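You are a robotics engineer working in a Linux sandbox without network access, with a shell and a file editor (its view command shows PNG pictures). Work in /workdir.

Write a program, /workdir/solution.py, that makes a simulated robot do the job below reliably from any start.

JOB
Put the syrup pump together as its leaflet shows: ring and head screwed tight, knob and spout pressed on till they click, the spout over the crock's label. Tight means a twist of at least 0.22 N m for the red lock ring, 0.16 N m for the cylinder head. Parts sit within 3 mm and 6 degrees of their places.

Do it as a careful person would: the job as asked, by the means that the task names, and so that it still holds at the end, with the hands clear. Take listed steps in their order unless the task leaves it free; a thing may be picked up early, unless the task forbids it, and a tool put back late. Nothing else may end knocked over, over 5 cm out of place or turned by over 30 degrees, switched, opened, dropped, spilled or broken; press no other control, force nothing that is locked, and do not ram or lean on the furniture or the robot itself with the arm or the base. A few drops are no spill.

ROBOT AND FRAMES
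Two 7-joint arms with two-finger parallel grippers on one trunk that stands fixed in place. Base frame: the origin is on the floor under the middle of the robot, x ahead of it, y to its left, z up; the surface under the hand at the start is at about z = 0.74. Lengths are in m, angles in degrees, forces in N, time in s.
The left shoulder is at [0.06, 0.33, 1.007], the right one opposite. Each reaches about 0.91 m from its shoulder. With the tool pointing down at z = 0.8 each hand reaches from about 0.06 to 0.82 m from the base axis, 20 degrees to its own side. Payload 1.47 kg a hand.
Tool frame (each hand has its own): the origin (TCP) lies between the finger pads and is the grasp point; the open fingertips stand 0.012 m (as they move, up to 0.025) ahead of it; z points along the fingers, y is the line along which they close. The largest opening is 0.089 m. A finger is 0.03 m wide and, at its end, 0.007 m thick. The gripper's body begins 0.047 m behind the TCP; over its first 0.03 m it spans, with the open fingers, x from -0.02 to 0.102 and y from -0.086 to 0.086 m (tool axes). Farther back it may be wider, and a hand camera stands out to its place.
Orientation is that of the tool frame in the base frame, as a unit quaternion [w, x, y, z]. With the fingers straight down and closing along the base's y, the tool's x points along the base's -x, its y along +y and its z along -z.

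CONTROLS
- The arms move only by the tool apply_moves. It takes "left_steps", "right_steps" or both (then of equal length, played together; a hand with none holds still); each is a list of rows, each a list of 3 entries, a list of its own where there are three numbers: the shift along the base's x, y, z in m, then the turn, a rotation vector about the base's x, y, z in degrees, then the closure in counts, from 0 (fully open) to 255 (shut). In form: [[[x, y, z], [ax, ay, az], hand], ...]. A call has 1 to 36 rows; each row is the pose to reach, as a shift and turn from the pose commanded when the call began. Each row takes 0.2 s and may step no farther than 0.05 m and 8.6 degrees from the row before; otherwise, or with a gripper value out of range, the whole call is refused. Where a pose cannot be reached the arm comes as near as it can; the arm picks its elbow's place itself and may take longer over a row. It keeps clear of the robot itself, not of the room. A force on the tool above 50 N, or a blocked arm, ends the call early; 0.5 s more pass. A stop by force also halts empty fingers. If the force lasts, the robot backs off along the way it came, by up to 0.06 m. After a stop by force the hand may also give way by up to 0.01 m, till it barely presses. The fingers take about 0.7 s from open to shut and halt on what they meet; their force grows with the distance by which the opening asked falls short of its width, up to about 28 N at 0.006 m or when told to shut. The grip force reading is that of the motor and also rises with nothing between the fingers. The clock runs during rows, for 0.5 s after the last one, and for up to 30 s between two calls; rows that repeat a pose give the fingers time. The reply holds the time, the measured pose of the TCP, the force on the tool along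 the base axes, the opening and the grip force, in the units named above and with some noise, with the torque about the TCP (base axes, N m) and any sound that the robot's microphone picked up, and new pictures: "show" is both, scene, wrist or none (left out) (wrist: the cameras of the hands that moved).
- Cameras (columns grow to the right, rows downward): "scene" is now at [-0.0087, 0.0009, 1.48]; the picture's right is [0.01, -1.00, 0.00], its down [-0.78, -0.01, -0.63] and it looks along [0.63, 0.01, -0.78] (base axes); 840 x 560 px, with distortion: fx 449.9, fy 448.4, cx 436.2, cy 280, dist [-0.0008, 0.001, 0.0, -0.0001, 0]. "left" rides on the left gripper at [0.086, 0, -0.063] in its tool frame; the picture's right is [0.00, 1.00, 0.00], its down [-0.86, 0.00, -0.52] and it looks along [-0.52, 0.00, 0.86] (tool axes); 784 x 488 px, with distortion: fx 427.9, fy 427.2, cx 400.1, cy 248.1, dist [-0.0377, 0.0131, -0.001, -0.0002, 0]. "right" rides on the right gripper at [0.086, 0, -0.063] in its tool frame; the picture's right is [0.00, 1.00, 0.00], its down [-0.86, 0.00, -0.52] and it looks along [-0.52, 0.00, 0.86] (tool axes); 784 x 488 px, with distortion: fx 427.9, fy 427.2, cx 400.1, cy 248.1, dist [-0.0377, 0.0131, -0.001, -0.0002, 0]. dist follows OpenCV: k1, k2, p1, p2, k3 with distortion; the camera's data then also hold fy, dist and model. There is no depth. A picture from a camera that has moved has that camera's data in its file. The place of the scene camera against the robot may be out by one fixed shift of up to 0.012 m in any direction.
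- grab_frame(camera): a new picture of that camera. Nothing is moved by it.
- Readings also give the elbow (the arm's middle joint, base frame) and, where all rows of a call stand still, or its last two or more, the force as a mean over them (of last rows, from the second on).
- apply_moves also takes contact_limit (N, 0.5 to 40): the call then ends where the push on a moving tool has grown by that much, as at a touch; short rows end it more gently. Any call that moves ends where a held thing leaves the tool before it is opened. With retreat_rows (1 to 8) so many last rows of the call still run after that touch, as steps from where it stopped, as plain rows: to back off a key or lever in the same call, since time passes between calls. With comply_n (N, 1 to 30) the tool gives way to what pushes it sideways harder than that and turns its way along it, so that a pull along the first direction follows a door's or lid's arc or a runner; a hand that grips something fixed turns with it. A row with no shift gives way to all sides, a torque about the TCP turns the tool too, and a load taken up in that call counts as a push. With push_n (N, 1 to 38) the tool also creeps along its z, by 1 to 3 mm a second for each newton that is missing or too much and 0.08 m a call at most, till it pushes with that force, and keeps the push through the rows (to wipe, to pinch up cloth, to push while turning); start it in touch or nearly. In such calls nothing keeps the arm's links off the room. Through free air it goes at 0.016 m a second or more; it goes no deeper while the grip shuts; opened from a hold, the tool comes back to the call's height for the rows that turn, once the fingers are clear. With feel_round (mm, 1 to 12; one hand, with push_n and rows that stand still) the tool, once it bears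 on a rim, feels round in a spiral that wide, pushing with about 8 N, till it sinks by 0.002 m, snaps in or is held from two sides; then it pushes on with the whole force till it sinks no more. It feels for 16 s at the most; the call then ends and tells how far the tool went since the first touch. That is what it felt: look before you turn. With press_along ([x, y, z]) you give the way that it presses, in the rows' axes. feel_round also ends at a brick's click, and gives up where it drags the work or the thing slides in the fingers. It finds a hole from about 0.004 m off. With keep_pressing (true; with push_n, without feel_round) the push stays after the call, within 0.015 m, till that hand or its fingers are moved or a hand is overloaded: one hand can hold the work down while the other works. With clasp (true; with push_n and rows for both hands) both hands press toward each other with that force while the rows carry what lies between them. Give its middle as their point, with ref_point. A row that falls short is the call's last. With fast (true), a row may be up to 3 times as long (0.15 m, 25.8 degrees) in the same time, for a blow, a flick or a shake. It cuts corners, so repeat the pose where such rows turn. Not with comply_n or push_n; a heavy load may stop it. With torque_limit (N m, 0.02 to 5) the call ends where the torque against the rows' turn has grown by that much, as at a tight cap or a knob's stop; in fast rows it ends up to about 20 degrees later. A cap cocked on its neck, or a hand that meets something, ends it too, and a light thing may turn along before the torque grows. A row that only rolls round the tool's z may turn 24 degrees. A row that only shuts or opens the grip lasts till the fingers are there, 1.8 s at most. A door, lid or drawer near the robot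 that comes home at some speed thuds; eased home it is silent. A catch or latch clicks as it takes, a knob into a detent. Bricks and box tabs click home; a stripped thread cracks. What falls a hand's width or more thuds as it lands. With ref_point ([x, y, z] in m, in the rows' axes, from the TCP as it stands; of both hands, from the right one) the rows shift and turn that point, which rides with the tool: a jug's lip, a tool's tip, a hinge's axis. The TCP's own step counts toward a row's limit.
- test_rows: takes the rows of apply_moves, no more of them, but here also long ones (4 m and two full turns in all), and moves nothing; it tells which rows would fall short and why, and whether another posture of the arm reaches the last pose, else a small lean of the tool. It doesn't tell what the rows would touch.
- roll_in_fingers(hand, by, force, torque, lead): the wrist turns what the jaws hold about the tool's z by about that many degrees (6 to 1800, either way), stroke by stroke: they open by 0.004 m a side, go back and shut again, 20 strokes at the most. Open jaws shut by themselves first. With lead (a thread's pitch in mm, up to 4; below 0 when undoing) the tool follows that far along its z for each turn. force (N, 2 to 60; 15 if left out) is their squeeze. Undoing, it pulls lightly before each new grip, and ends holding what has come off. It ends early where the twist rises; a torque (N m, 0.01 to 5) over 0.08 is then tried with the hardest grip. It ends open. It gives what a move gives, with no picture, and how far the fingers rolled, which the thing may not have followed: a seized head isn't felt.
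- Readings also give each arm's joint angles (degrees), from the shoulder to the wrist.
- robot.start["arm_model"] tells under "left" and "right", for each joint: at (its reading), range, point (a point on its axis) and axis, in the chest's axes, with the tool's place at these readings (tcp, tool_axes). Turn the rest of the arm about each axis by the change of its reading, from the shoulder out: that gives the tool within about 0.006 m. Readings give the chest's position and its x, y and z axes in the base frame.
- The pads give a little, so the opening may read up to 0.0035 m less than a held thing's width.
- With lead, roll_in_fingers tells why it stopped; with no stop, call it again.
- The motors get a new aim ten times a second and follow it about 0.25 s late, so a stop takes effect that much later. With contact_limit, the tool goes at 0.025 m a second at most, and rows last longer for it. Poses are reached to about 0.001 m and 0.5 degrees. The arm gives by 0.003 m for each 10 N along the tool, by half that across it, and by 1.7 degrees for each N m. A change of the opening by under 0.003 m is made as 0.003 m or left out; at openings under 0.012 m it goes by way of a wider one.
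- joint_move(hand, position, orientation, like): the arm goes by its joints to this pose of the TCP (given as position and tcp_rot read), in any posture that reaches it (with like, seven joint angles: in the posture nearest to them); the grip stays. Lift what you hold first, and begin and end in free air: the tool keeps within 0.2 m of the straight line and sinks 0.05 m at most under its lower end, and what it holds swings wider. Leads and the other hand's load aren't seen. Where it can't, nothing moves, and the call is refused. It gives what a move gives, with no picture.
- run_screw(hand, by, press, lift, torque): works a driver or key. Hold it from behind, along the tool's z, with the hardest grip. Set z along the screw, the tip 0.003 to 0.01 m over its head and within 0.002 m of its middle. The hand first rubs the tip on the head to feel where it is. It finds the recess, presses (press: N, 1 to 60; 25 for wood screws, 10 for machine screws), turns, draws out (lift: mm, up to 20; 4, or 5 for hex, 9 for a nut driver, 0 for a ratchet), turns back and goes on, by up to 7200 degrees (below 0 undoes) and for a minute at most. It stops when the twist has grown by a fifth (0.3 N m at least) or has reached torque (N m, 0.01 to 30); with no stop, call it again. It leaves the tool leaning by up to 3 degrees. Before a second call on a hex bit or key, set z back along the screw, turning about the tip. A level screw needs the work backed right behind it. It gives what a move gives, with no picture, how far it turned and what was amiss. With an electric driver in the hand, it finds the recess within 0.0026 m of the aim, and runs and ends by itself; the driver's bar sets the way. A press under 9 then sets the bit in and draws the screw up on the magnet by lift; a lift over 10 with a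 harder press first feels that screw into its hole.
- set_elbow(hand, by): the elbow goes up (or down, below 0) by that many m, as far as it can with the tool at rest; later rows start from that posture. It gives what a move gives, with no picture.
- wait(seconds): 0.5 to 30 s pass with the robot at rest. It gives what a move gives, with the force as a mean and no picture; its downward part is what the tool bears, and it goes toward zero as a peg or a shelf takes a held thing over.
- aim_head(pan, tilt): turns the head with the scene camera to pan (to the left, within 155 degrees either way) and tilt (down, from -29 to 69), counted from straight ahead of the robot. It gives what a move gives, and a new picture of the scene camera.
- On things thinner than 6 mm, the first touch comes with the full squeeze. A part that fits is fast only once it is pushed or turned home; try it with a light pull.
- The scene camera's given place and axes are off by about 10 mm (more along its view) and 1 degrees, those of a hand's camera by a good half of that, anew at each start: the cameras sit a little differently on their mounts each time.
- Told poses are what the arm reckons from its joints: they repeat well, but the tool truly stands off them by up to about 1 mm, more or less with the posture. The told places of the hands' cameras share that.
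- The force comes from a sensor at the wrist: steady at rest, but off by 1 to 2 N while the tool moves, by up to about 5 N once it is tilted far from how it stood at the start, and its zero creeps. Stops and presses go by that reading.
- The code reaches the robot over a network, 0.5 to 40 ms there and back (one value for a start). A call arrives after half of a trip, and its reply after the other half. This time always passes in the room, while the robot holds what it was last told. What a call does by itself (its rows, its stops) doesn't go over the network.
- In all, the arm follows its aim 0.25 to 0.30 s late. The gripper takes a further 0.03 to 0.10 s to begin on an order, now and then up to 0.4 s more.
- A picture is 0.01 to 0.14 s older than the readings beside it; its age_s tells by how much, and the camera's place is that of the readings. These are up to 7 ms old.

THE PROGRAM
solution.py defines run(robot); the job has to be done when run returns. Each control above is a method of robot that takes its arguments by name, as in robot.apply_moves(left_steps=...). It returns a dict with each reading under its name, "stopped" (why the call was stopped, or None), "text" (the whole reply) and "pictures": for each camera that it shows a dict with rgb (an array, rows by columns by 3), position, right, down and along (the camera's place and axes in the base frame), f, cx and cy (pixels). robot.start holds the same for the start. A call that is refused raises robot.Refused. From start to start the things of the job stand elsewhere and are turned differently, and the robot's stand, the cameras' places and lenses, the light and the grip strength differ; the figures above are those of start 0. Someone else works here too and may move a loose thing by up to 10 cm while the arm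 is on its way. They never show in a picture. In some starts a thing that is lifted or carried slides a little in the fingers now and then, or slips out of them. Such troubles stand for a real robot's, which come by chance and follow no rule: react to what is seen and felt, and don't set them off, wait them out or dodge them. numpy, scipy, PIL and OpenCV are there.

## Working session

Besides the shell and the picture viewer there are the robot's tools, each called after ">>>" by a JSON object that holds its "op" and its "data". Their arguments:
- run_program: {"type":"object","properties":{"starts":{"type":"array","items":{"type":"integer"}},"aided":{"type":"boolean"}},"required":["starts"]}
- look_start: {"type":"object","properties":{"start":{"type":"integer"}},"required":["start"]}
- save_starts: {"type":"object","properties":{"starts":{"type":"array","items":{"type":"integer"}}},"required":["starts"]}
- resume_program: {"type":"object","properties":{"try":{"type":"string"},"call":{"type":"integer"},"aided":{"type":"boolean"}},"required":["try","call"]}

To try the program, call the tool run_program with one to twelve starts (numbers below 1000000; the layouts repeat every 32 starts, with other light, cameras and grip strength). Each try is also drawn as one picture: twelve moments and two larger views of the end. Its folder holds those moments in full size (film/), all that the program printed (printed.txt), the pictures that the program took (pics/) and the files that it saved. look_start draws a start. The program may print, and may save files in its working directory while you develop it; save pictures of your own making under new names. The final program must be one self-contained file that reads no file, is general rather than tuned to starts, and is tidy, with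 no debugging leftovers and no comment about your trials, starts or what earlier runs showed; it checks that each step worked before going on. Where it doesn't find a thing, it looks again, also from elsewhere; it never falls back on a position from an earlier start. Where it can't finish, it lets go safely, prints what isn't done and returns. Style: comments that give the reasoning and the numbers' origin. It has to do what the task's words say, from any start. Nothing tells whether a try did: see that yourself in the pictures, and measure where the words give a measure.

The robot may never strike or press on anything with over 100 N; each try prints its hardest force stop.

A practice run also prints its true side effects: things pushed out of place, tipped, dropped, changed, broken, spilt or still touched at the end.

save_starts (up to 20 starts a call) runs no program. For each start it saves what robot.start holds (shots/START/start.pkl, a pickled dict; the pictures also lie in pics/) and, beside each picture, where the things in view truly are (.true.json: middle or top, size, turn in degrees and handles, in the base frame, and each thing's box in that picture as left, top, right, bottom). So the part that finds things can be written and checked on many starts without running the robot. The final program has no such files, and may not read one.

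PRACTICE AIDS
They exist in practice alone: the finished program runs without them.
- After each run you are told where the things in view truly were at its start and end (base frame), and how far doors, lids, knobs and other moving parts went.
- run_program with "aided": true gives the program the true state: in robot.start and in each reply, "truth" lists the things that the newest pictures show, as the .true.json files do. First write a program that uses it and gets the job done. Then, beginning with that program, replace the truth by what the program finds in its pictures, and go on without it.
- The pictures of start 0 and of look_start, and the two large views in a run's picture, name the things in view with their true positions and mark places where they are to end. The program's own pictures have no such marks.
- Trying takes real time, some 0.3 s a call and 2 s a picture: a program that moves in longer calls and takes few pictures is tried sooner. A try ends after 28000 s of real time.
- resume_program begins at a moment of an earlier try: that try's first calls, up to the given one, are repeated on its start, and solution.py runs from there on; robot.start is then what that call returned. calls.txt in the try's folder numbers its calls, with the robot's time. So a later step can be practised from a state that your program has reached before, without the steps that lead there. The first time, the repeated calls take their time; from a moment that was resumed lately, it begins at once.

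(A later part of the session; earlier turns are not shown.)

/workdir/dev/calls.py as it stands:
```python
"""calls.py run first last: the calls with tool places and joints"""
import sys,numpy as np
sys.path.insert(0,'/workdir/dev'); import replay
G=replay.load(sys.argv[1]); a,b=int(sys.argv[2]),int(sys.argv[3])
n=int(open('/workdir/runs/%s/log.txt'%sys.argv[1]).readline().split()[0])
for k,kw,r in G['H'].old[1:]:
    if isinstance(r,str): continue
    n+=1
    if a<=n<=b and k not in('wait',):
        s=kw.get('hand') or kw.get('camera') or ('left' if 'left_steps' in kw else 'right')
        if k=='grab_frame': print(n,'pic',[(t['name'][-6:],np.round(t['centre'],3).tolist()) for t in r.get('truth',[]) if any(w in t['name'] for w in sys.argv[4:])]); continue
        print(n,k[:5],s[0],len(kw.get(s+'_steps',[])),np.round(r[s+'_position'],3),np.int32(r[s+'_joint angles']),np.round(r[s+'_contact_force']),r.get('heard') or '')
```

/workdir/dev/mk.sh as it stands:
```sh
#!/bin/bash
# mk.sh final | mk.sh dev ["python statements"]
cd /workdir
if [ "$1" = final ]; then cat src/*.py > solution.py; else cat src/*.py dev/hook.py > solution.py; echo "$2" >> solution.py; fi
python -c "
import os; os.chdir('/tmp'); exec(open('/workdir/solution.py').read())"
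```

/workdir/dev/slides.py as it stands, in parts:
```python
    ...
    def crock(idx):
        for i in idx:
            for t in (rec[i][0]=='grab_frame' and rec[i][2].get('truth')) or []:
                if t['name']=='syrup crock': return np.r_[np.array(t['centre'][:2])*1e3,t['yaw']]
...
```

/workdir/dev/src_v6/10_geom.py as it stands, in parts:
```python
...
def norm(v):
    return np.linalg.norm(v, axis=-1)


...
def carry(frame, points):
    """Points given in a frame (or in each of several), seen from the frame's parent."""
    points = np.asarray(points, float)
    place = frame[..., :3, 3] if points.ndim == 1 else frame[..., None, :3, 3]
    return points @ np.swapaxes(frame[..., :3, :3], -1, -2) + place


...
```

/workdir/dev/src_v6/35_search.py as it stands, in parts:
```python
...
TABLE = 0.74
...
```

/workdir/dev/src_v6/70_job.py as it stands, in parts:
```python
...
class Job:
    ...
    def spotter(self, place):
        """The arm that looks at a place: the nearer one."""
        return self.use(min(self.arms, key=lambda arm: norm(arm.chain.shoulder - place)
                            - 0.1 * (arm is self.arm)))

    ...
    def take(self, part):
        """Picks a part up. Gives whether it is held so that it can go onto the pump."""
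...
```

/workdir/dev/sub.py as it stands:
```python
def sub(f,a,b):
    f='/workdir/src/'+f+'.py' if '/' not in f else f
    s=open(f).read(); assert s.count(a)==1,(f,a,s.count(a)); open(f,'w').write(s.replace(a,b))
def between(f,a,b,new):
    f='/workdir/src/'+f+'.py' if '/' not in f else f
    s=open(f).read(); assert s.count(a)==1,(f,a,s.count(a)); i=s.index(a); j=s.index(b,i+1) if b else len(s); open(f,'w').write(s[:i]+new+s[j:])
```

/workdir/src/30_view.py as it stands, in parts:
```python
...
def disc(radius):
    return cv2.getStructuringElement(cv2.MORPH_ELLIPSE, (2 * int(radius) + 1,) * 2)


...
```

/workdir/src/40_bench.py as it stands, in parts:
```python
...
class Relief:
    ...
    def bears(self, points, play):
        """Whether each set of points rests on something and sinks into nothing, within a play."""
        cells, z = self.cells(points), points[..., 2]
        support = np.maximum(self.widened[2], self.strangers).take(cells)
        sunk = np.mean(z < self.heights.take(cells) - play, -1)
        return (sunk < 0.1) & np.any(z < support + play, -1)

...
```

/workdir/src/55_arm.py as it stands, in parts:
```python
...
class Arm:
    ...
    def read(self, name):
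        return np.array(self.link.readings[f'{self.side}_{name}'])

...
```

```bash
cd /workdir; export OMP_NUM_THREADS=1 OPENBLAS_NUM_THREADS=1; python - <<'EOF'
exec(open('/workdir/dev/sub.py').read())
sub('40_bench','''        sunk = np.mean(z < self.heights.take(cells) - play, -1)
''','''        sunk = np.mean(z < cv2.erode(self.heights, disc(3)).take(cells) - play, -1)
''')
EOF
python dev/t158.py | tail -4; cat src/25_parts.py
```

```text
590 0s/11   find collar m0.39 [0.604 0.053 0.754] hd91.7 ln90.0 err[ 5.4 62.5 -0.1] true hd54 ln0
[(np.int64(3265), [0.609, 0.106, 0.887]), (np.int64(3192), [0.609, 0.108, 0.886]), (np.int64(3134), [0.611, 0.108, 0.886]), (np.int64(2976), [0.61, 0.106, 0.886]), (np.int64(2648), [0.609, 0.106, 0.891]), (np.int64(2523), [0.608, 0.105, 0.894]), (np.int64(2444), [0.609, 0.105, 0.89]), (np.int64(1193), [0.603, 0.051, 0.75]), (np.int64(1138), [0.604, 0.053, 0.748]), (np.int64(1116), [0.603, 0.051, 0.759])]
590 0s/30   find collar m0.42 [0.604 0.053 0.753] hd92.2 ln90.0 err[ 5.3 62.8 -0.9] true hd54 ln0
[(np.int64(3613), [0.61, 0.108, 0.886]), (np.int64(3179), [0.611, 0.108, 0.888]), (np.int64(3157), [0.609, 0.106, 0.888]), (np.int64(3122), [0.61, 0.107, 0.888]), (np.int64(3079), [0.609, 0.108, 0.887])]
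# ---------------------------------------------------------------------------------------------
# The pump's parts, in mm, as measured in close pictures. Each frame lies in the middle of the
# part's foot, with z up and x toward the label when the pump stands assembled.
# ---------------------------------------------------------------------------------------------

def slab(bottom, top, half, at=(0, 0), corner=2):
    return Turned([(0, bottom), (corner, bottom), (corner, top), (0, top)], at,
                  np.subtract(half, corner))


def post(radius, height, at=(0, 0), bore=0, bottom=0):
    return Turned([(bore, bottom), (radius, bottom), (radius, height), (bore, height)], at)


def bent(corners, radius):
    """An evenly divided path along straight runs, rounded at their corners."""
    corners = np.array(corners, float)
    path = [corners[0]]
    for before, corner, after in zip(corners, corners[1:], corners[2:]):
        into, out = unit(corner - before), unit(after - corner)
        bend, axis = angle_between(into, out), unit(np.cross(into, out))
        start = corner - into * radius * np.tan(np.radians(bend / 2))
        centre = start + radius * np.cross(axis, into)
        path += list(centre + turn(axis, np.linspace(0, bend, 12)) @ (start - centre))
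    path = np.array(path + [corners[-1]])
    run = np.r_[0, np.cumsum(norm(np.diff(path, axis=0)))]
    return np.stack([np.interp(np.linspace(0, run[-1], 80), run, c) for c in path.T], 1)


def coil(radius, height, turns, wire):
    """A spring's wire: so many open turns, and three quarters of a flat one at each end."""
    run = np.linspace(-0.75, turns + 0.75, 24 * turns)
    rise = wire + (height - 2 * wire) * np.clip(run / turns, 0, 1)
    return Tube(turn(Z, 360 * run) @ X * radius + np.outer(rise, Z), wire)


CROCK = Shape(Turned([(0, 0), (9, 0), (11, 1), (12, 3), (12, 97.5), (11.7, 98.7), (10.7, 99.7),
                      (9.5, 100), (8.3, 99.7), (7.3, 98.7), (7, 97.5), (7, 7), (6.2, 5.5),
                      (5.4, 4.6), (4, 4), (0, 4)], half=(73, 38)))
CROCK_FLOOR = 6
CYLINDER_X, RISER_X = -40, 50
MOUTH, ROD_TOP = 128.6, 189  # heights over the body's foot: of both tubes, of the seated plunger
BODY = Shape(Turned([(15.3, 10), (19, 10), (19, 92), (25, 92), (25, 94), (19, 94), (19, 126.4),
                     (17.5, 128.6), (15.3, 128.6)], (CYLINDER_X, 0)),
             Turned([(7.9, 10), (11, 10), (11, 127.6), (10, 128.9), (7.9, 128.9)], (RISER_X, 0)),
             slab(2, 10, (78, 12.7)), *[slab(0, 5, (7.5, 43), (x, 0)) for x in (-60.3, 60.3)])
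FIN_X = 12
FIN = Shape(slab(2, 16, (3.5, 22), (FIN_X, 0), corner=1))
COVER = Shape(Pierced((87, 52), 2, [(CYLINDER_X, 20), (RISER_X, 12)]), *FIN.solids)
RING = Shape(post(27.6, 12, bore=19.45))
COLLAR = Shape(post(13, 12, bore=6.6))
HEAD = Shape(Turned([(20, 0), (24.7, 0), (24.7, 15), (23, 17), (6.5, 17), (6.5, 14), (20, 14)]))
KNOB = Shape(Turned([(6.2, 0), (11, 0), (20, 12), (20, 22), (16, 27), (0, 27), (0, 12), (6.2, 12)]))
PLUNGER = Shape(Turned([(0, 0), (13.7, 0), (14.7, 2), (14.7, 15), (5.9, 15), (5.9, 92.4),
                        (4.6, 95), (0, 95)]))
# Its rod mirrors what is near, so the plunger is told by the blue seal round its piston.
SEAL = (15.2 * Ball.CIRCLE + 7.5 * Z) * MM
SPOUT = Shape(Turned([(12.4, 0), (14.8, 0), (14.8, 21.2), (8, 27.4), (0, 27.4), (0, 18),
                      (11.3, 18), (11.3, 2)]),
              Tube(bent([(0, 0, 27.4), (0, 0, 48.5), (67.4, 0, 48.5), (73.7, 0, 30)], 11), 5.8))
# The spring is told from other things by its wire, but measured better as a plain sleeve.
WIRE = Shape(coil(12.6, 68, 10, 1.1))
SPRING = Shape(post(13.6, 68.4, bore=11.8, bottom=1.6))
LARGE_BALL, SMALL_BALL = Shape(Ball(9.5)), Shape(Ball(6.35))
# The drying board with its two pegs and its ring socket: not a part, but in the fingers' way.
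BOARD_TOP = 8
BOARD = Shape(slab(0, BOARD_TOP, (135, 100)), post(10, 22, (15, -65), bottom=BOARD_TOP),
              post(10, 28, (92, 54), bottom=BOARD_TOP), post(20, 16, (92, -45), 16, BOARD_TOP))
```

```bash
cd /workdir; sed -n 604,611p runs/044_start158/calls.txt; grep -n "DROP\|TROUBLE" runs/044_start157/log.txt; ls runs/044_start157/*.pkl | tail -20; dev/mk.sh dev "H.resume=('044_start158',590,'left'); H.stop='knob'"
```

```text
604 999.7 s apply_moves
605 1001.0 s apply_moves
606 1003.3 s apply_moves
607 1004.5 s apply_moves
608 1005.4 s apply_moves
609 1006.8 s apply_moves
610 1007.9 s apply_moves
611 1009.3 s apply_moves
65:132 210s/62 TROUBLE cover it slipped out of the fingers @ assemble take move
306:634 1043s/131 DROP collar [0.6827, -0.012, 1.04]
308:635 1046s/131 TROUBLE collar it slipped out of the fingers @ assemble put_on aim go swing_over
315:658 1083s/161 TROUBLE collar no hand can get at it @ assemble take approach _mp2 make_plan
322:682 1141s/186 TROUBLE collar no hand can get at it @ assemble take approach _mp2 make_plan
runs/044_start157/rec.pkl
runs/044_start157/snap195.pkl
runs/044_start157/snap307.pkl
runs/044_start157/snap345.pkl
runs/044_start157/snap380.pkl
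runs/044_start157/snap416.pkl
runs/044_start157/snap489.pkl
runs/044_start157/snap50.pkl
runs/044_start157/snap54.pkl
runs/044_start157/snap611.pkl
runs/044_start157/snap99.pkl
```

>>> {"op": "resume_program", "data": {"try": "044_start158", "call": 607, "aided": true}}

```text
start 158: the program ran to its end; ended at 1184 s after 94 calls; force stops 0; side effects: none; picture: runs/048_start158/film.png
truly, at the start (base frame, m): syrup crock middle [0.57, 0.11, 0.79], turned -90.0 degrees; pump body middle [0.581, 0.226, 0.804], turned -91.0 degrees; crock cover middle [0.645, 0.387, 0.748], turned -89.0 degrees; large valve ball middle [0.385, 0.177, 0.749], turned 38.0 degrees; small valve ball middle [0.701, 0.208, 0.746], turned -3.0 degrees; pump spring middle [0.408, -0.184, 0.754], turned 92.0 degrees; plunger middle [0.522, -0.19, 0.795], turned -35.0 degrees; portion collar middle [0.599, -0.01, 0.754], turned 144.0 degrees; portion collar middle [0.599, -0.075, 0.754], turned -166.0 degrees; red lock ring middle [0.386, -0.096, 0.746], turned 162.0 degrees; cylinder head middle [0.48, 0.389, 0.748], turned -45.0 degrees; pump knob middle [0.723, 0.03, 0.76], turned 2.0 degrees; pump spout middle [0.416, 0.087, 0.752], turned 98.0 degrees; crumb pan middle [0.45, -0.35, 0.749], turned -90.0 degrees; drying board middle [0.577, -0.098, 0.754], turned -89.0 degrees; black roller middle [0.625, -0.255, 0.765], turned -90.0 degrees
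truly, at the end (base frame, m): syrup crock middle [0.57, 0.128, 0.79], turned -94.0 degrees; pump body middle [0.569, 0.13, 0.81], turned -94.0 degrees; crock cover middle [0.568, 0.13, 0.848], turned -94.0 degrees; plunger middle [0.609, 0.127, 0.888], turned -114.0 degrees; portion collar middle [0.609, 0.127, 0.886], turned 73.0 degrees; portion collar middle [0.608, 0.126, 0.898], turned 150.0 degrees; red lock ring middle [0.609, 0.127, 0.849], turned 165.0 degrees; cylinder head middle [0.609, 0.127, 0.872], turned -127.0 degrees; pump knob middle [0.723, 0.03, 0.76], turned 2.0 degrees; pump spout middle [0.416, 0.087, 0.752], turned 98.0 degrees; syrup pump leaflet middle [0.875, 0.069, 0.873], turned -79.0 degrees; brass thumb nut middle [0.43, -0.492, 0.748], turned -90.0 degrees; brass thumb nut middle [0.43, -0.554, 0.748], turned -90.0 degrees; drying board middle [0.577, -0.098, 0.754], turned -89.0 degrees; green nozzle cap middle [0.43, -0.616, 0.75], turned -90.0 degrees; batter nozzle middle [0.43, -0.685, 0.769], turned -90.0 degrees
```

```bash
cd /workdir; sed -n 634,638p runs/044_start157/calls.txt;  dev/mk.sh dev "H.resume=('044_start157',611,'right'); H.stop='knob'"; python dev/calls.py 044_start157 633 635 | cut -c1-200; ls runs | tail -2
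```

```text
634 1042.9 s grab_frame
635 1044.4 s apply_moves
636 1045.6 s apply_moves
637 1047.0 s apply_moves
638 1048.4 s joint_move
634 pic []
635 joint r 0 [ 0.683 -0.012  1.04 ] [ 47  31 -30  73  21  57  23] [-1. -0. -0.] 
047_start204
048_start158
```

>>> {"op": "resume_program", "data": {"try": "044_start157", "call": 636, "aided": true}}

```text
start 157: the program ran to its end; ended at 1514 s after 170 calls; force stops 0; side effects: none; picture: runs/049_start157/film.png
truly, at the start (base frame, m): syrup crock middle [0.668, 0.002, 0.79], turned -86.0 degrees; pump body middle [0.563, 0.132, 0.804], turned -95.0 degrees; crock cover middle [0.636, 0.281, 0.748], turned -104.0 degrees; large valve ball middle [0.513, 0.013, 0.749], turned -97.0 degrees; small valve ball middle [0.698, -0.115, 0.754], turned 125.0 degrees; pump spring middle [0.69, -0.212, 0.783], turned 0.0 degrees; plunger middle [0.482, -0.32, 0.787], turned 21.0 degrees; portion collar middle [0.451, 0.148, 0.746], turned -7.0 degrees; portion collar middle [0.51, -0.076, 0.752], turned -76.0 degrees; red lock ring middle [0.423, -0.019, 0.746], turned 126.0 degrees; cylinder head middle [0.453, 0.292, 0.748], turned -29.0 degrees; pump knob middle [0.713, -0.292, 0.757], turned -98.0 degrees; pump spout middle [0.376, -0.131, 0.752], turned 17.0 degrees; crumb pan middle [0.45, -0.45, 0.749], turned -90.0 degrees; black roller middle [0.625, -0.355, 0.765], turned -90.0 degrees; red roller middle [0.625, -0.417, 0.765], turned -90.0 degrees
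truly, at the end (base frame, m): syrup crock middle [0.668, 0.002, 0.79], turned -87.0 degrees; pump body middle [0.669, 0.002, 0.81], turned -88.0 degrees; crock cover middle [0.668, 0.003, 0.848], turned -87.0 degrees; large valve ball middle [0.709, 0.004, 0.771], turned -112.0 degrees; small valve ball middle [0.617, 0.001, 0.859], turned -53.0 degrees; pump spring middle [0.709, 0.004, 0.805], turned -12.0 degrees; plunger middle [0.709, 0.004, 0.888], turned -34.0 degrees; portion collar middle [0.636, 0.01, 0.856], turned -85.0 degrees; portion collar middle [0.51, -0.076, 0.752], turned -76.0 degrees; red lock ring middle [0.709, 0.004, 0.849], turned -138.0 degrees; cylinder head middle [0.709, 0.004, 0.872], turned -56.0 degrees; pump knob middle [0.713, -0.292, 0.757], turned -98.0 degrees; pump spout middle [0.376, -0.131, 0.752], turned 17.0 degrees; brass thumb nut middle [0.43, -0.592, 0.748], turned -90.0 degrees; crumb pan middle [0.45, -0.45, 0.749], turned -90.0 degrees; brass thumb nut middle [0.43, -0.654, 0.748], turned -90.0 degrees
collar: no hand can get at it
collar: no hand can get at it
collar: no hand can get at it
collar: no hand can get at it
collar: no hand can get at it
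collar: no hand can get at it
collar: no hand can get at it
Not done: collar, collar, knob, spout
```

```bash
cd /workdir; grep -v "fit\|touches" runs/049_start157/log.txt | cut -c1-170 | head -50
```

```text
623 1061s/10   find crock m0.38 [0.668 0.002 0.79 ] hd-177.4 ln0.0 err[-0.   0.5  0.4] true hd-177 ln0
623 1061s/10 == collar
634 1084s/12   find collar m0.15 [0.834 0.101 0.75 ] hd33.6 ln32.7 err[ 197.9   90.7 -105.6] true hd-175 ln90
634 1084s/24   find collar m0.48 [0.635 0.011 0.857] hd-174.1 ln90.0 err[-0.9  0.6  1. ] true hd-175 ln90
634 1084s/26   plan none
634 1084s/28   plan none
634 1084s/71 TROUBLE collar no hand can get at it @ assemble take approach make_plan
647 1132s/74   find crock m0.38 [0.668 0.002 0.791] hd-177.3 ln0.0 err[0.1 0.3 0.5] true hd-177 ln0
647 1132s/74 == collar
658 1151s/76   find collar m0.27 [0.843 0.091 0.753] hd117.3 ln79.0 err[ 206.7   81.2 -102.8] true hd-175 ln90
658 1151s/88   find collar m0.45 [0.635 0.01  0.857] hd-174.2 ln90.0 err[-0.9  0.3  0.8] true hd-175 ln90
658 1151s/90   plan none
658 1151s/92   plan none
658 1151s/134 TROUBLE collar no hand can get at it @ assemble take approach make_plan
671 1199s/137   find crock m0.40 [0.668 0.002 0.791] hd-177.4 ln0.0 err[-0.2  0.2  0.5] true hd-177 ln0
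671 1199s/137 == collar
682 1217s/139   find collar m0.27 [0.844 0.092 0.752] hd117.3 ln79.0 err[ 208.1   82.2 -103.5] true hd-175 ln90
682 1217s/151   find collar m0.47 [0.635 0.01  0.857] hd-174.2 ln90.0 err[-1.   0.3  0.8] true hd-175 ln90
682 1217s/153   plan none
682 1217s/155   plan none
682 1217s/197 TROUBLE collar no hand can get at it @ assemble take approach make_plan
695 1265s/200   find crock m0.39 [0.668 0.002 0.791] hd-177.3 ln0.0 err[-0.   0.4  0.5] true hd-177 ln0
695 1265s/200 == collar
706 1283s/202   find collar m0.27 [0.844 0.092 0.752] hd117.4 ln79.0 err[ 207.6   82.1 -103.9] true hd-175 ln90
706 1283s/214   find collar m0.43 [0.635 0.01  0.857] hd6.2 ln90.0 err[-1.1  0.2  1.2] true hd-175 ln90
706 1283s/216   plan none
706 1283s/218   plan none
706 1283s/255 TROUBLE collar no hand can get at it @ assemble take approach make_plan
719 1331s/257   find crock m0.39 [0.668 0.002 0.791] hd-177.4 ln0.0 err[-0.2  0.5  0.6] true hd-177 ln0
719 1331s/257 == collar
730 1348s/259   find collar m0.27 [0.844 0.092 0.752] hd117.5 ln79.0 err[ 207.7   82.1 -103.6] true hd-175 ln90
730 1348s/270   find collar m0.45 [0.635 0.01  0.857] hd6.0 ln90.0 err[-1.   0.3  0.9] true hd-175 ln90
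730 1348s/271   plan none
730 1348s/273   plan none
730 1348s/310 TROUBLE collar no hand can get at it @ assemble take approach make_plan
743 1396s/313   find crock m0.39 [0.668 0.002 0.791] hd-177.4 ln0.0 err[-0.1  0.4  0.5] true hd-177 ln0
743 1396s/313 == collar
754 1414s/315   find collar m0.27 [0.844 0.092 0.752] hd117.4 ln78.9 err[ 208.3   82.4 -103.5] true hd-175 ln90
754 1414s/324   find collar m0.44 [0.635 0.01  0.857] hd5.8 ln90.0 err[-1.   0.4  0.9] true hd-175 ln90
754 1414s/325   plan none
754 1414s/327   plan none
754 1414s/357 TROUBLE collar no hand can get at it @ assemble take approach make_plan
767 1462s/359   find crock m0.42 [0.668 0.002 0.791] hd-177.3 ln0.0 err[-0.2  0.2  0.6] true hd-177 ln0
767 1462s/359 == collar
778 1479s/360   find collar m0.27 [0.843 0.092 0.752] hd117.5 ln78.9 err[ 207.2   82.3 -104.3] true hd-175 ln90
778 1479s/369   find collar m0.44 [0.635 0.011 0.857] hd-174.4 ln90.0 err[-1.   0.6  0.7] true hd-175 ln90
778 1479s/371   plan none
778 1479s/372   plan none
778 1479s/403 TROUBLE collar no hand can get at it @ assemble take approach make_plan
778 1479s/403 == letting go
```

```bash
cd /workdir; python - <<'EOF'
exec(open('/workdir/dev/sub.py').read())
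between('70_job','        spots = [np.array([x, y, TABLE])','            arm = self.spotter(spot)','''        spots = [np.array([x, y, TABLE]) for x in (0.35, 0.58, 0.81) for y in (-0.3, 0.03, 0.36)]
        if thing.fallen:  # the foot of each of the crock's walls only shows from that side
            spots.extend(carry(self.crock.pose, [0.2 * X, -0.2 * X, 0.16 * Y, -0.16 * Y]))
        hint = np.r_[thing.hint, TABLE]
        best = None, 0
        for spot in [hint] + sorted(spots, key=lambda spot: norm(spot - hint)):
''')
EOF
dev/mk.sh dev ""; du -sh runs; df -h /workdir | tail -1
```

```text
4.3G	runs
/dev/vda        252G  5.9G   76G   8% /
```

>>> {"op": "run_program", "data": {"starts": [200,204,205,209,210,212,213,214,215,216,217,218], "aided": true}}

```text
start 200: the program ran to its end; ended at 1592 s after 1069 calls; force stops 0; side effects: none; picture: runs/050_start200/film.png
truly, at the start (base frame, m): syrup crock middle [0.659, 0.147, 0.79], turned -88.0 degrees; pump body middle [0.696, 0.303, 0.804], turned -90.0 degrees; crock cover middle [0.684, 0.459, 0.748], turned -103.0 degrees; large valve ball middle [0.512, 0.213, 0.749], turned 165.0 degrees; small valve ball middle [0.788, 0.189, 0.746], turned 123.0 degrees; pump spring middle [0.764, -0.162, 0.772], turned -30.0 degrees; plunger middle [0.785, 0.138, 0.787], turned -171.0 degrees; portion collar middle [0.496, -0.155, 0.746], turned 24.0 degrees; portion collar middle [0.488, -0.094, 0.746], turned -74.0 degrees; red lock ring middle [0.537, 0.324, 0.746], turned -154.0 degrees; cylinder head middle [0.527, 0.439, 0.748], turned -52.0 degrees; pump knob middle [0.494, 0.011, 0.753], turned 14.0 degrees; pump spout middle [0.641, -0.095, 0.775], turned -90.0 degrees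; drying board middle [0.665, -0.03, 0.754], turned -90.0 degrees; crumb pan middle [0.55, -0.3, 0.749], turned -90.0 degrees; black roller middle [0.725, -0.206, 0.765], turned -90.0 degrees
truly, at the end (base frame, m): syrup crock middle [0.623, 0.147, 0.79], turned -89.0 degrees; pump body middle [0.624, 0.147, 0.81], turned -88.0 degrees; crock cover middle [0.623, 0.148, 0.848], turned -88.0 degrees; plunger middle [0.664, 0.148, 0.887], turned 165.0 degrees; portion collar middle [0.664, 0.148, 0.898], turned -1.0 degrees; portion collar middle [0.664, 0.148, 0.886], turned -101.0 degrees; red lock ring middle [0.664, 0.148, 0.849], turned -32.0 degrees; cylinder head middle [0.664, 0.148, 0.872], turned -157.0 degrees; pump knob middle [0.664, 0.148, 0.937], turned 5.0 degrees; pump spout middle [0.542, 0.145, 0.885], turned -88.0 degrees; brass thumb nut middle [0.53, -0.504, 0.748], turned -90.0 degrees; green nozzle cap middle [0.53, -0.566, 0.75], turned -90.0 degrees; brass thumb nut middle [0.53, -0.442, 0.748], turned -90.0 degrees; batter nozzle middle [0.53, -0.635, 0.769], turned -90.0 degrees; nozzle holder middle [0.53, -0.635, 0.753], turned -90.0 degrees; blue spacer middle [0.515, -0.725, 0.756], turned -90.0 degrees
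spring: it doesn't go in
spring: the fingers came down on something
spring: the fingers came down on something
The pump is together.

start 204: the program ran to its end; ended at 1347 s after 793 calls; force stops 0; side effects: none; picture: runs/050_start204/film.png
truly, at the start (base frame, m): syrup crock middle [0.424, 0.056, 0.79], turned -90.0 degrees; pump body middle [0.43, 0.202, 0.804], turned -88.0 degrees; crock cover middle [0.459, 0.328, 0.748], turned -95.0 degrees; large valve ball middle [0.273, 0.137, 0.749], turned 62.0 degrees; small valve ball middle [0.468, -0.111, 0.754], turned 143.0 degrees; pump spring middle [0.564, 0.16, 0.775], turned -15.0 degrees; plunger middle [0.476, -0.274, 0.774], turned 174.0 degrees; portion collar middle [0.319, -0.214, 0.754], turned 91.0 degrees; portion collar middle [0.248, -0.048, 0.752], turned -36.0 degrees; red lock ring middle [0.285, 0.206, 0.746], turned -90.0 degrees; cylinder head middle [0.291, 0.347, 0.748], turned 7.0 degrees; pump knob middle [0.584, 0.03, 0.753], turned 83.0 degrees; pump spout middle [0.686, -0.184, 0.752], turned 163.0 degrees; drying board middle [0.388, -0.12, 0.754], turned -91.0 degrees; syrup pump leaflet middle [0.745, 0.112, 0.873], turned -89.0 degrees; black roller middle [0.475, -0.306, 0.765], turned -90.0 degrees
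truly, at the end (base frame, m): syrup crock middle [0.425, 0.056, 0.79], turned -90.0 degrees; pump body middle [0.426, 0.056, 0.81], turned -91.0 degrees; crock cover middle [0.425, 0.056, 0.848], turned -90.0 degrees; small valve ball middle [0.376, 0.057, 0.859], turned -38.0 degrees; plunger middle [0.466, 0.055, 0.887], turned 46.0 degrees; portion collar middle [0.466, 0.055, 0.898], turned -24.0 degrees; portion collar middle [0.466, 0.056, 0.886], turned -60.0 degrees; red lock ring middle [0.466, 0.055, 0.849], turned -46.0 degrees; cylinder head middle [0.466, 0.055, 0.872], turned -55.0 degrees; pump knob middle [0.466, 0.055, 0.937], turned -149.0 degrees; pump spout middle [0.343, 0.057, 0.885], turned -91.0 degrees; brass thumb nut middle [0.28, -0.542, 0.748], turned -90.0 degrees; brass thumb nut middle [0.28, -0.604, 0.748], turned -90.0 degrees; black thumb nut middle [0.415, 0.712, 0.822], turned -90.0 degrees; crumb pan middle [0.3, -0.4, 0.749], turned -90.0 degrees; red roller middle [0.475, -0.491, 0.765], turned -90.0 degrees
The pump is together.

start 205: the program ran to its end; ended at 1444 s after 874 calls; force stops 0; side effects: none; picture: runs/050_start205/film.png
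truly, at the start (base frame, m): syrup crock middle [0.727, 0.153, 0.79], turned -87.0 degrees; pump body middle [0.704, 0.278, 0.804], turned -93.0 degrees; crock cover middle [0.719, 0.444, 0.748], turned -117.0 degrees; large valve ball middle [0.586, 0.274, 0.749], turned 97.0 degrees; small valve ball middle [0.733, 0.042, 0.754], turned -63.0 degrees; pump spring middle [0.66, 0.025, 0.783], turned 138.0 degrees; plunger middle [0.549, -0.147, 0.787], turned 9.0 degrees; portion collar middle [0.566, 0.147, 0.746], turned -7.0 degrees; portion collar middle [0.856, 0.193, 0.746], turned -145.0 degrees; red lock ring middle [0.531, 0.284, 0.746], turned -3.0 degrees; cylinder head middle [0.553, 0.362, 0.748], turned -18.0 degrees; pump knob middle [0.87, 0.044, 0.753], turned 81.0 degrees; pump spout middle [0.634, -0.155, 0.752], turned 91.0 degrees
truly, at the end (base frame, m): syrup crock middle [0.65, 0.207, 0.79], turned -102.0 degrees; pump body middle [0.651, 0.207, 0.81], turned -101.0 degrees; crock cover middle [0.65, 0.208, 0.848], turned -102.0 degrees; plunger middle [0.69, 0.199, 0.887], turned 108.0 degrees; portion collar middle [0.69, 0.199, 0.886], turned -80.0 degrees; portion collar middle [0.69, 0.199, 0.898], turned -160.0 degrees; red lock ring middle [0.69, 0.199, 0.849], turned -63.0 degrees; cylinder head middle [0.69, 0.199, 0.872], turned -142.0 degrees; pump knob middle [0.69, 0.199, 0.937], turned 63.0 degrees; pump spout middle [0.57, 0.224, 0.885], turned -102.0 degrees; brass thumb nut middle [0.58, -0.504, 0.748], turned -90.0 degrees; green nozzle cap middle [0.58, -0.566, 0.75], turned -90.0 degrees; brass thumb nut middle [0.58, -0.442, 0.748], turned -90.0 degrees; batter nozzle middle [0.58, -0.635, 0.769], turned -90.0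 degrees
The pump is together.

start 209: the program ran to its end; ended at 1509 s after 863 calls; force stops 0; side effects: none; picture: runs/050_start209/film.png
truly, at the start (base frame, m): syrup crock middle [0.497, 0.113, 0.79], turned -88.0 degrees; pump body middle [0.605, 0.244, 0.804], turned -96.0 degrees; crock cover middle [0.612, 0.413, 0.748], turned -77.0 degrees; large valve ball middle [0.376, 0.14, 0.749], turned 1.0 degrees; small valve ball middle [0.416, -0.006, 0.746], turned -76.0 degrees; pump spring middle [0.636, 0.121, 0.775], turned -61.0 degrees; plunger middle [0.671, -0.16, 0.795], turned -74.0 degrees; portion collar middle [0.695, 0.076, 0.746], turned 93.0 degrees; portion collar middle [0.621, -0.109, 0.754], turned -2.0 degrees; red lock ring middle [0.423, 0.241, 0.746], turned 67.0 degrees; cylinder head middle [0.455, 0.346, 0.748], turned 170.0 degrees; pump knob middle [0.404, -0.083, 0.753], turned -138.0 degrees; pump spout middle [0.49, -0.216, 0.758], turned -53.0 degrees; drying board middle [0.602, -0.098, 0.754], turned -84.0 degrees; black roller middle [0.625, -0.255, 0.765], turned -90.0 degrees; crumb pan middle [0.45, -0.35, 0.749], turned -90.0 degrees
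truly, at the end (base frame, m): syrup crock middle [0.499, 0.113, 0.79], turned -88.0 degrees; pump body middle [0.498, 0.113, 0.81], turned -88.0 degrees; crock cover middle [0.499, 0.112, 0.848], turned -88.0 degrees; plunger middle [0.538, 0.114, 0.887], turned -27.0 degrees; portion collar middle [0.538, 0.114, 0.886], turned 20.0 degrees; portion collar middle [0.538, 0.113, 0.898], turned -83.0 degrees; red lock ring middle [0.538, 0.114, 0.849], turned 83.0 degrees; cylinder head middle [0.538, 0.114, 0.872], turned -109.0 degrees; pump knob middle [0.538, 0.114, 0.937], turned -44.0 degrees; pump spout middle [0.416, 0.11, 0.885], turned -88.0 degrees; brass thumb nut middle [0.43, -0.492, 0.748], turned -90.0 degrees; brass thumb nut middle [0.43, -0.554, 0.748], turned -90.0 degrees; green nozzle cap middle [0.43, -0.616, 0.75], turned -90.0 degrees; batter nozzle middle [0.43, -0.685, 0.769], turned -90.0 degrees; crumb pan middle [0.45, -0.35, 0.749], turned -90.0 degrees; nozzle holder middle [0.43, -0.685, 0.753], turned -90.0 degrees
spout: the fingers came down on something
spout: the arm didn't get there
The pump is together.

start 210: the program ran to its end; ended at 1380 s after 858 calls; force stops 0; side effects: none; picture: runs/050_start210/film.png
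truly, at the start (base frame, m): syrup crock middle [0.567, 0.072, 0.79], turned -94.0 degrees; pump body middle [0.648, 0.205, 0.804], turned -91.0 degrees; crock cover middle [0.664, 0.347, 0.748], turned -85.0 degrees; large valve ball middle [0.454, 0.177, 0.749], turned -38.0 degrees; small valve ball middle [0.596, -0.087, 0.754], turned -121.0 degrees; pump spring middle [0.723, -0.266, 0.754], turned -173.0 degrees; plunger middle [0.562, -0.002, 0.79], turned 167.0 degrees; portion collar middle [0.468, -0.241, 0.75], turned 132.0 degrees; portion collar middle [0.687, 0.051, 0.746], turned 96.0 degrees; red lock ring middle [0.393, 0.086, 0.746], turned -42.0 degrees; cylinder head middle [0.503, 0.265, 0.748], turned -102.0 degrees; pump knob middle [0.388, -0.017, 0.753], turned 39.0 degrees; pump spout middle [0.562, -0.19, 0.775], turned -87.0 degrees; drying board middle [0.582, -0.124, 0.754], turned -87.0 degrees; black roller middle [0.625, -0.305, 0.765], turned -90.0 degrees; crumb pan middle [0.45, -0.4, 0.749], turned -90.0 degrees
truly, at the end (base frame, m): syrup crock middle [0.536, 0.071, 0.79], turned -95.0 degrees; pump body middle [0.536, 0.07, 0.81], turned -95.0 degrees; crock cover middle [0.536, 0.07, 0.848], turned -95.0 degrees; small valve ball middle [0.486, 0.075, 0.859], turned 57.0 degrees; plunger middle [0.576, 0.066, 0.887], turned 172.0 degrees; portion collar middle [0.576, 0.066, 0.886], turned -43.0 degrees; portion collar middle [0.576, 0.066, 0.898], turned 146.0 degrees; red lock ring middle [0.576, 0.066, 0.849], turned 166.0 degrees; cylinder head middle [0.576, 0.066, 0.872], turned 166.0 degrees; pump knob middle [0.576, 0.066, 0.937], turned 47.0 degrees; pump spout middle [0.454, 0.077, 0.885], turned -95.0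 degrees; brass thumb nut middle [0.43, -0.542, 0.748], turned -90.0 degrees; brass thumb nut middle [0.43, -0.604, 0.748], turned -90.0 degrees; crumb pan middle [0.45, -0.4, 0.749], turned -90.0 degrees; green nozzle cap middle [0.43, -0.666, 0.75], turned -90.0 degrees; batter nozzle middle [0.43, -0.735, 0.769], turned -90.0 degrees
spring: the fingers came down on something
The pump is together.

start 212: the program ran to its end; ended at 1444 s after 921 calls; force stops 0; side effects: none; picture: runs/050_start212/film.png
truly, at the start (base frame, m): syrup crock middle [0.635, -0.04, 0.79], turned 89.0 degrees; pump body middle [0.69, 0.087, 0.804], turned -103.0 degrees; crock cover middle [0.639, 0.262, 0.748], turned -101.0 degrees; large valve ball middle [0.521, -0.227, 0.757], turned 108.0 degrees; small valve ball middle [0.644, -0.248, 0.754], turned 90.0 degrees; pump spring middle [0.781, -0.251, 0.783], turned -106.0 degrees; plunger middle [0.433, -0.187, 0.75], turned -73.0 degrees; portion collar middle [0.523, 0.08, 0.746], turned 105.0 degrees; portion collar middle [0.715, -0.162, 0.754], turned -149.0 degrees; red lock ring middle [0.463, -0.041, 0.746], turned 50.0 degrees; cylinder head middle [0.461, 0.195, 0.748], turned -78.0 degrees; pump knob middle [0.473, -0.369, 0.753], turned 85.0 degrees; pump spout middle [0.453, -0.291, 0.752], turned -84.0 degrees; drying board middle [0.654, -0.219, 0.754], turned -86.0 degrees; crumb pan middle [0.5, -0.5, 0.749], turned -90.0 degrees; black roller middle [0.675, -0.405, 0.765], turned -90.0 degrees
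truly, at the end (base frame, m): syrup crock middle [0.554, -0.035, 0.79], turned 112.0 degrees; pump body middle [0.555, -0.035, 0.81], turned 111.0 degrees; crock cover middle [0.555, -0.035, 0.848], turned 112.0 degrees; small valve ball middle [0.603, -0.017, 0.859], turned 54.0 degrees; plunger middle [0.517, -0.049, 0.887], turned 86.0 degrees; portion collar middle [0.518, -0.049, 0.886], turned -133.0 degrees; portion collar middle [0.517, -0.048, 0.898], turned -64.0 degrees; red lock ring middle [0.517, -0.049, 0.849], turned -147.0 degrees; cylinder head middle [0.517, -0.049, 0.872], turned 9.0 degrees; pump knob middle [0.517, -0.049, 0.937], turned -153.0 degrees; pump spout middle [0.632, -0.005, 0.885], turned 111.0 degrees; crumb pan middle [0.5, -0.5, 0.749], turned -90.0 degrees; brass thumb nut middle [0.48, -0.642, 0.748], turned -90.0 degrees; black thumb nut middle [0.615, 0.612, 0.822], turned -90.0 degrees; brass thumb nut middle [0.48, -0.704, 0.748], turned -90.0 degrees
cylinder head: it stuck 5 mm short of its seat
The pump is together.

start 213: the program ran to its end; ended at 1301 s after 824 calls; force stops 0; side effects: none; picture: runs/050_start213/film.png
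truly, at the start (base frame, m): syrup crock middle [0.56, 0.094, 0.79], turned -93.0 degrees; pump body middle [0.608, 0.252, 0.804], turned -84.0 degrees; crock cover middle [0.568, 0.419, 0.748], turned 97.0 degrees; large valve ball middle [0.496, -0.004, 0.757], turned 131.0 degrees; small valve ball middle [0.487, -0.058, 0.754], turned -12.0 degrees; pump spring middle [0.403, -0.176, 0.783], turned 75.0 degrees; plunger middle [0.348, 0.058, 0.787], turned 72.0 degrees; portion collar middle [0.696, -0.154, 0.746], turned 86.0 degrees; portion collar middle [0.581, -0.095, 0.754], turned -85.0 degrees; red lock ring middle [0.355, 0.258, 0.746], turned 166.0 degrees; cylinder head middle [0.411, 0.122, 0.748], turned 164.0 degrees; pump knob middle [0.692, 0.147, 0.753], turned 180.0 degrees; pump spout middle [0.491, -0.145, 0.775], turned -90.0 degrees; drying board middle [0.515, -0.08, 0.754], turned -90.0 degrees; black roller middle [0.575, -0.255, 0.765], turned -90.0 degrees; red roller middle [0.575, -0.317, 0.765], turned -90.0 degrees
truly, at the end (base frame, m): syrup crock middle [0.561, 0.094, 0.79], turned -93.0 degrees; pump body middle [0.563, 0.095, 0.81], turned -94.0 degrees; crock cover middle [0.562, 0.094, 0.848], turned -93.0 degrees; small valve ball middle [0.514, 0.099, 0.859], turned 164.0 degrees; plunger middle [0.603, 0.092, 0.887], turned -164.0 degrees; portion collar middle [0.603, 0.092, 0.898], turned 120.0 degrees; portion collar middle [0.603, 0.092, 0.886], turned -165.0 degrees; red lock ring middle [0.603, 0.092, 0.849], turned -50.0 degrees; cylinder head middle [0.603, 0.092, 0.872], turned 57.0 degrees; pump knob middle [0.603, 0.092, 0.937], turned 132.0 degrees; pump spout middle [0.481, 0.1, 0.885], turned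 -94.0 degrees; brass thumb nut middle [0.38, -0.492, 0.748], turned -90.0 degrees; brass thumb nut middle [0.38, -0.554, 0.748], turned -90.0 degrees; green nozzle cap middle [0.38, -0.616, 0.75], turned -90.0 degrees; batter nozzle middle [0.38, -0.685, 0.769], turned -90.0 degrees; crumb pan middle [0.4, -0.35, 0.749], turned -90.0 degrees
spout: it slipped out of the fingers
The pump is together.

start 214: the program ran to its end; ended at 1548 s after 947 calls; force stops 0; side effects: none; picture: runs/050_start214/film.png
truly, at the start (base frame, m): syrup crock middle [0.631, 0.092, 0.79], turned -91.0 degrees; pump body middle [0.725, 0.228, 0.804], turned 84.0 degrees; crock cover middle [0.678, 0.422, 0.748], turned -100.0 degrees; large valve ball middle [0.739, -0.084, 0.757], turned -103.0 degrees; small valve ball middle [0.87, -0.117, 0.746], turned 123.0 degrees; pump spring middle [0.791, 0.132, 0.775], turned -121.0 degrees; plunger middle [0.498, -0.091, 0.787], turned 151.0 degrees; portion collar middle [0.603, 0.25, 0.746], turned -141.0 degrees; portion collar middle [0.606, -0.085, 0.754], turned 24.0 degrees; red lock ring middle [0.514, 0.447, 0.746], turned -166.0 degrees; cylinder head middle [0.498, 0.162, 0.748], turned 161.0 degrees; pump knob middle [0.627, -0.158, 0.761], turned -92.0 degrees; pump spout middle [0.482, 0.053, 0.752], turned 33.0 degrees; drying board middle [0.665, -0.08, 0.754], turned -90.0 degrees; crumb pan middle [0.55, -0.35, 0.749], turned -90.0 degrees; black roller middle [0.725, -0.255, 0.765], turned -90.0 degrees
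truly, at the end (base frame, m): syrup crock middle [0.632, 0.207, 0.79], turned -97.0 degrees; pump body middle [0.631, 0.208, 0.81], turned -97.0 degrees; crock cover middle [0.632, 0.208, 0.848], turned -96.0 degrees; plunger middle [0.671, 0.203, 0.887], turned -28.0 degrees; portion collar middle [0.671, 0.203, 0.898], turned -122.0 degrees; portion collar middle [0.671, 0.203, 0.886], turned 23.0 degrees; red lock ring middle [0.671, 0.203, 0.849], turned -41.0 degrees; cylinder head middle [0.671, 0.203, 0.872], turned -101.0 degrees; pump knob middle [0.671, 0.203, 0.937], turned 60.0 degrees; pump spout middle [0.549, 0.218, 0.885], turned -96.0 degrees; brass thumb nut middle [0.53, -0.492, 0.748], turned -90.0 degrees; brass thumb nut middle [0.53, -0.554, 0.748], turned -90.0 degrees; green nozzle cap middle [0.53, -0.616, 0.75], turned -90.0 degrees; batter nozzle middle [0.53, -0.685, 0.769], turned -90.0 degrees; crumb pan middle [0.55, -0.35, 0.749], turned -90.0 degrees; nozzle holder middle [0.53, -0.685, 0.753], turned -90.0 degrees
knob: it slipped out of the fingers
The pump is together.

start 215: the program ran to its end; ended at 1201 s after 737 calls; force stops 0; side effects: none; picture: runs/050_start215/film.png
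truly, at the start (base frame, m): syrup crock middle [0.492, 0.12, 0.79], turned 102.0 degrees; pump body middle [0.492, 0.255, 0.804], turned -86.0 degrees; crock cover middle [0.523, 0.4, 0.748], turned -82.0 degrees; large valve ball middle [0.652, 0.001, 0.749], turned -6.0 degrees; small valve ball middle [0.355, 0.293, 0.746], turned 147.0 degrees; pump spring middle [0.303, -0.067, 0.775], turned -140.0 degrees; plunger middle [0.323, 0.082, 0.787], turned -175.0 degrees; portion collar middle [0.628, 0.175, 0.746], turned 113.0 degrees; portion collar middle [0.332, 0.002, 0.754], turned -10.0 degrees; red lock ring middle [0.306, 0.161, 0.746], turned 104.0 degrees; cylinder head middle [0.378, 0.363, 0.748], turned -9.0 degrees; pump knob middle [0.504, -0.175, 0.761], turned 2.0 degrees; pump spout middle [0.695, -0.157, 0.752], turned 81.0 degrees; drying board middle [0.465, -0.08, 0.754], turned -90.0 degrees; black roller middle [0.525, -0.255, 0.765], turned -90.0 degrees; red roller middle [0.525, -0.317, 0.765], turned -90.0 degrees
truly, at the end (base frame, m): syrup crock middle [0.491, 0.119, 0.79], turned 102.0 degrees; pump body middle [0.491, 0.118, 0.81], turned 103.0 degrees; crock cover middle [0.49, 0.118, 0.848], turned 103.0 degrees; plunger middle [0.452, 0.109, 0.887], turned 51.0 degrees; portion collar middle [0.452, 0.109, 0.898], turned 77.0 degrees; portion collar middle [0.453, 0.109, 0.886], turned 74.0 degrees; red lock ring middle [0.452, 0.109, 0.849], turned 169.0 degrees; cylinder head middle [0.452, 0.109, 0.872], turned 143.0 degrees; pump knob middle [0.452, 0.109, 0.937], turned -68.0 degrees; pump spout middle [0.571, 0.135, 0.885], turned 100.0 degrees; brass thumb nut middle [0.33, -0.492, 0.748], turned -90.0 degrees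; brass thumb nut middle [0.33, -0.554, 0.748], turned -90.0 degrees; green nozzle cap middle [0.33, -0.616, 0.75], turned -90.0 degrees; batter nozzle middle [0.33, -0.685, 0.769], turned -90.0 degrees; roller frame middle [0.475, -0.61, 0.806], turned -90.0 degrees; crumb pan middle [0.35, -0.35, 0.749], turned -90.0 degrees
The pump is together.

start 216: the program ran to its end; ended at 1237 s after 776 calls; force stops 0; side effects: none; picture: runs/050_start216/film.png
truly, at the start (base frame, m): syrup crock middle [0.57, 0.16, 0.79], turned -90.0 degrees; pump body middle [0.579, 0.291, 0.804], turned -93.0 degrees; crock cover middle [0.655, 0.456, 0.748], turned 72.0 degrees; large valve ball middle [0.416, 0.138, 0.749], turned 139.0 degrees; small valve ball middle [0.429, 0.272, 0.746], turned 46.0 degrees; pump spring middle [0.43, 0.202, 0.775], turned 164.0 degrees; plunger middle [0.674, -0.136, 0.795], turned -159.0 degrees; portion collar middle [0.423, 0.319, 0.746], turned 90.0 degrees; portion collar middle [0.392, 0.034, 0.746], turned 22.0 degrees; red lock ring middle [0.739, 0.268, 0.746], turned 177.0 degrees; cylinder head middle [0.399, 0.399, 0.748], turned -111.0 degrees; pump knob middle [0.552, -0.079, 0.761], turned 2.0 degrees; pump spout middle [0.721, 0.054, 0.752], turned 44.0 degrees; black thumb nut middle [0.565, 0.812, 0.822], turned -90.0 degrees; drying board middle [0.563, -0.04, 0.754], turned -92.0 degrees; crumb pan middle [0.45, -0.3, 0.749], turned -90.0 degrees
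truly, at the end (base frame, m): syrup crock middle [0.572, 0.16, 0.79], turned -90.0 degrees; pump body middle [0.572, 0.16, 0.81], turned -91.0 degrees; crock cover middle [0.571, 0.159, 0.848], turned -90.0 degrees; plunger middle [0.612, 0.159, 0.887], turned -129.0 degrees; portion collar middle [0.613, 0.159, 0.898], turned 174.0 degrees; portion collar middle [0.612, 0.158, 0.886], turned 124.0 degrees; red lock ring middle [0.612, 0.159, 0.849], turned 25.0 degrees; cylinder head middle [0.612, 0.159, 0.872], turned 139.0 degrees; pump knob middle [0.612, 0.159, 0.937], turned -78.0 degrees; pump spout middle [0.49, 0.16, 0.885], turned -90.0 degrees; brass thumb nut middle [0.43, -0.504, 0.748], turned -90.0 degrees; green nozzle cap middle [0.43, -0.566, 0.75], turned -90.0 degrees; brass thumb nut middle [0.43, -0.442, 0.748], turned -90.0 degrees; batter nozzle middle [0.43, -0.635, 0.769], turned -90.0 degrees; nozzle holder middle [0.43, -0.635, 0.753], turned -90.0 degrees; roller frame middle [0.575, -0.56, 0.806], turned -90.0 degrees
The pump is together.

start 217: the program ran to its end; ended at 1224 s after 783 calls; force stops 0; side effects: none; picture: runs/050_start217/film.png
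truly, at the start (base frame, m): syrup crock middle [0.622, 0.059, 0.79], turned -100.0 degrees; pump body middle [0.644, 0.2, 0.804], turned -91.0 degrees; crock cover middle [0.714, 0.352, 0.748], turned -107.0 degrees; large valve ball middle [0.728, -0.247, 0.749], turned 21.0 degrees; pump spring middle [0.74, -0.089, 0.783], turned 56.0 degrees; plunger middle [0.664, -0.075, 0.795], turned 80.0 degrees; portion collar middle [0.526, -0.109, 0.754], turned -14.0 degrees; portion collar middle [0.892, -0.117, 0.746], turned 95.0 degrees; red lock ring middle [0.479, 0.138, 0.746], turned 105.0 degrees; cylinder head middle [0.464, 0.264, 0.748], turned 158.0 degrees; pump knob middle [0.486, 0.023, 0.753], turned -121.0 degrees; pump spout middle [0.591, -0.195, 0.775], turned -90.0 degrees; crumb pan middle [0.5, -0.4, 0.749], turned -90.0 degrees; drying board middle [0.615, -0.13, 0.754], turned -90.0 degrees; black roller middle [0.675, -0.305, 0.765], turned -90.0 degrees; red roller middle [0.675, -0.367, 0.765], turned -90.0 degrees
truly, at the end (base frame, m): syrup crock middle [0.622, 0.058, 0.79], turned -100.0 degrees; pump body middle [0.623, 0.058, 0.81], turned -100.0 degrees; crock cover middle [0.623, 0.057, 0.848], turned -100.0 degrees; small valve ball middle [0.575, 0.067, 0.859], turned 109.0 degrees; portion collar middle [0.663, 0.052, 0.886], turned 115.0 degrees; portion collar middle [0.663, 0.051, 0.898], turned 115.0 degrees; red lock ring middle [0.663, 0.051, 0.849], turned 162.0 degrees; cylinder head middle [0.663, 0.051, 0.872], turned 120.0 degrees; pump knob middle [0.663, 0.051, 0.937], turned -45.0 degrees; pump spout middle [0.542, 0.072, 0.885], turned -100.0 degrees; brass thumb nut middle [0.48, -0.542, 0.748], turned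 -90.0 degrees; brass thumb nut middle [0.48, -0.604, 0.748], turned -90.0 degrees; crumb pan middle [0.5, -0.4, 0.749], turned -90.0 degrees; green nozzle cap middle [0.48, -0.666, 0.75], turned -90.0 degrees; batter nozzle middle [0.48, -0.735, 0.769], turned -90.0 degrees; nozzle holder middle [0.48, -0.735, 0.753], turned -90.0 degrees
The pump is together.

start 218: the program ran to its end; ended at 1307 s after 815 calls; force stops 0; side effects: none; picture: runs/050_start218/film.png
truly, at the start (base frame, m): syrup crock middle [0.61, 0.05, 0.79], turned -98.0 degrees; pump body middle [0.685, 0.192, 0.804], turned 77.0 degrees; crock cover middle [0.542, 0.327, 0.748], turned -87.0 degrees; large valve ball middle [0.492, -0.009, 0.749], turned -16.0 degrees; small valve ball middle [0.723, -0.046, 0.754], turned -148.0 degrees; pump spring middle [0.445, -0.144, 0.775], turned -162.0 degrees; plunger middle [0.708, -0.216, 0.795], turned 32.0 degrees; portion collar middle [0.65, -0.194, 0.754], turned -60.0 degrees; portion collar middle [0.702, -0.143, 0.754], turned -42.0 degrees; red lock ring middle [0.511, 0.174, 0.746], turned 176.0 degrees; cylinder head middle [0.469, 0.08, 0.748], turned -107.0 degrees; pump knob middle [0.526, -0.268, 0.753], turned -1.0 degrees; pump spout middle [0.428, -0.035, 0.752], turned -4.0 degrees
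truly, at the end (base frame, m): syrup crock middle [0.61, 0.05, 0.79], turned -99.0 degrees; pump body middle [0.61, 0.05, 0.81], turned -98.0 degrees; crock cover middle [0.61, 0.05, 0.848], turned -99.0 degrees; plunger middle [0.65, 0.044, 0.887], turned -33.0 degrees; portion collar middle [0.65, 0.045, 0.886], turned -37.0 degrees; portion collar middle [0.65, 0.044, 0.898], turned -103.0 degrees; red lock ring middle [0.65, 0.044, 0.849], turned -92.0 degrees; cylinder head middle [0.65, 0.044, 0.872], turned -81.0 degrees; pump knob middle [0.65, 0.044, 0.937], turned 99.0 degrees; pump spout middle [0.529, 0.061, 0.885], turned -97.0 degrees; brass thumb nut middle [0.48, -0.542, 0.748], turned -90.0 degrees; brass thumb nut middle [0.48, -0.604, 0.748], turned -90.0 degrees; crumb pan middle [0.5, -0.4, 0.749], turned -90.0 degrees; green nozzle cap middle [0.48, -0.666, 0.75], turned -90.0 degrees; batter nozzle middle [0.48, -0.735, 0.769], turned -90.0 degrees; nozzle holder middle [0.48, -0.735, 0.753], turned -90.0 degrees
The pump is together.
```

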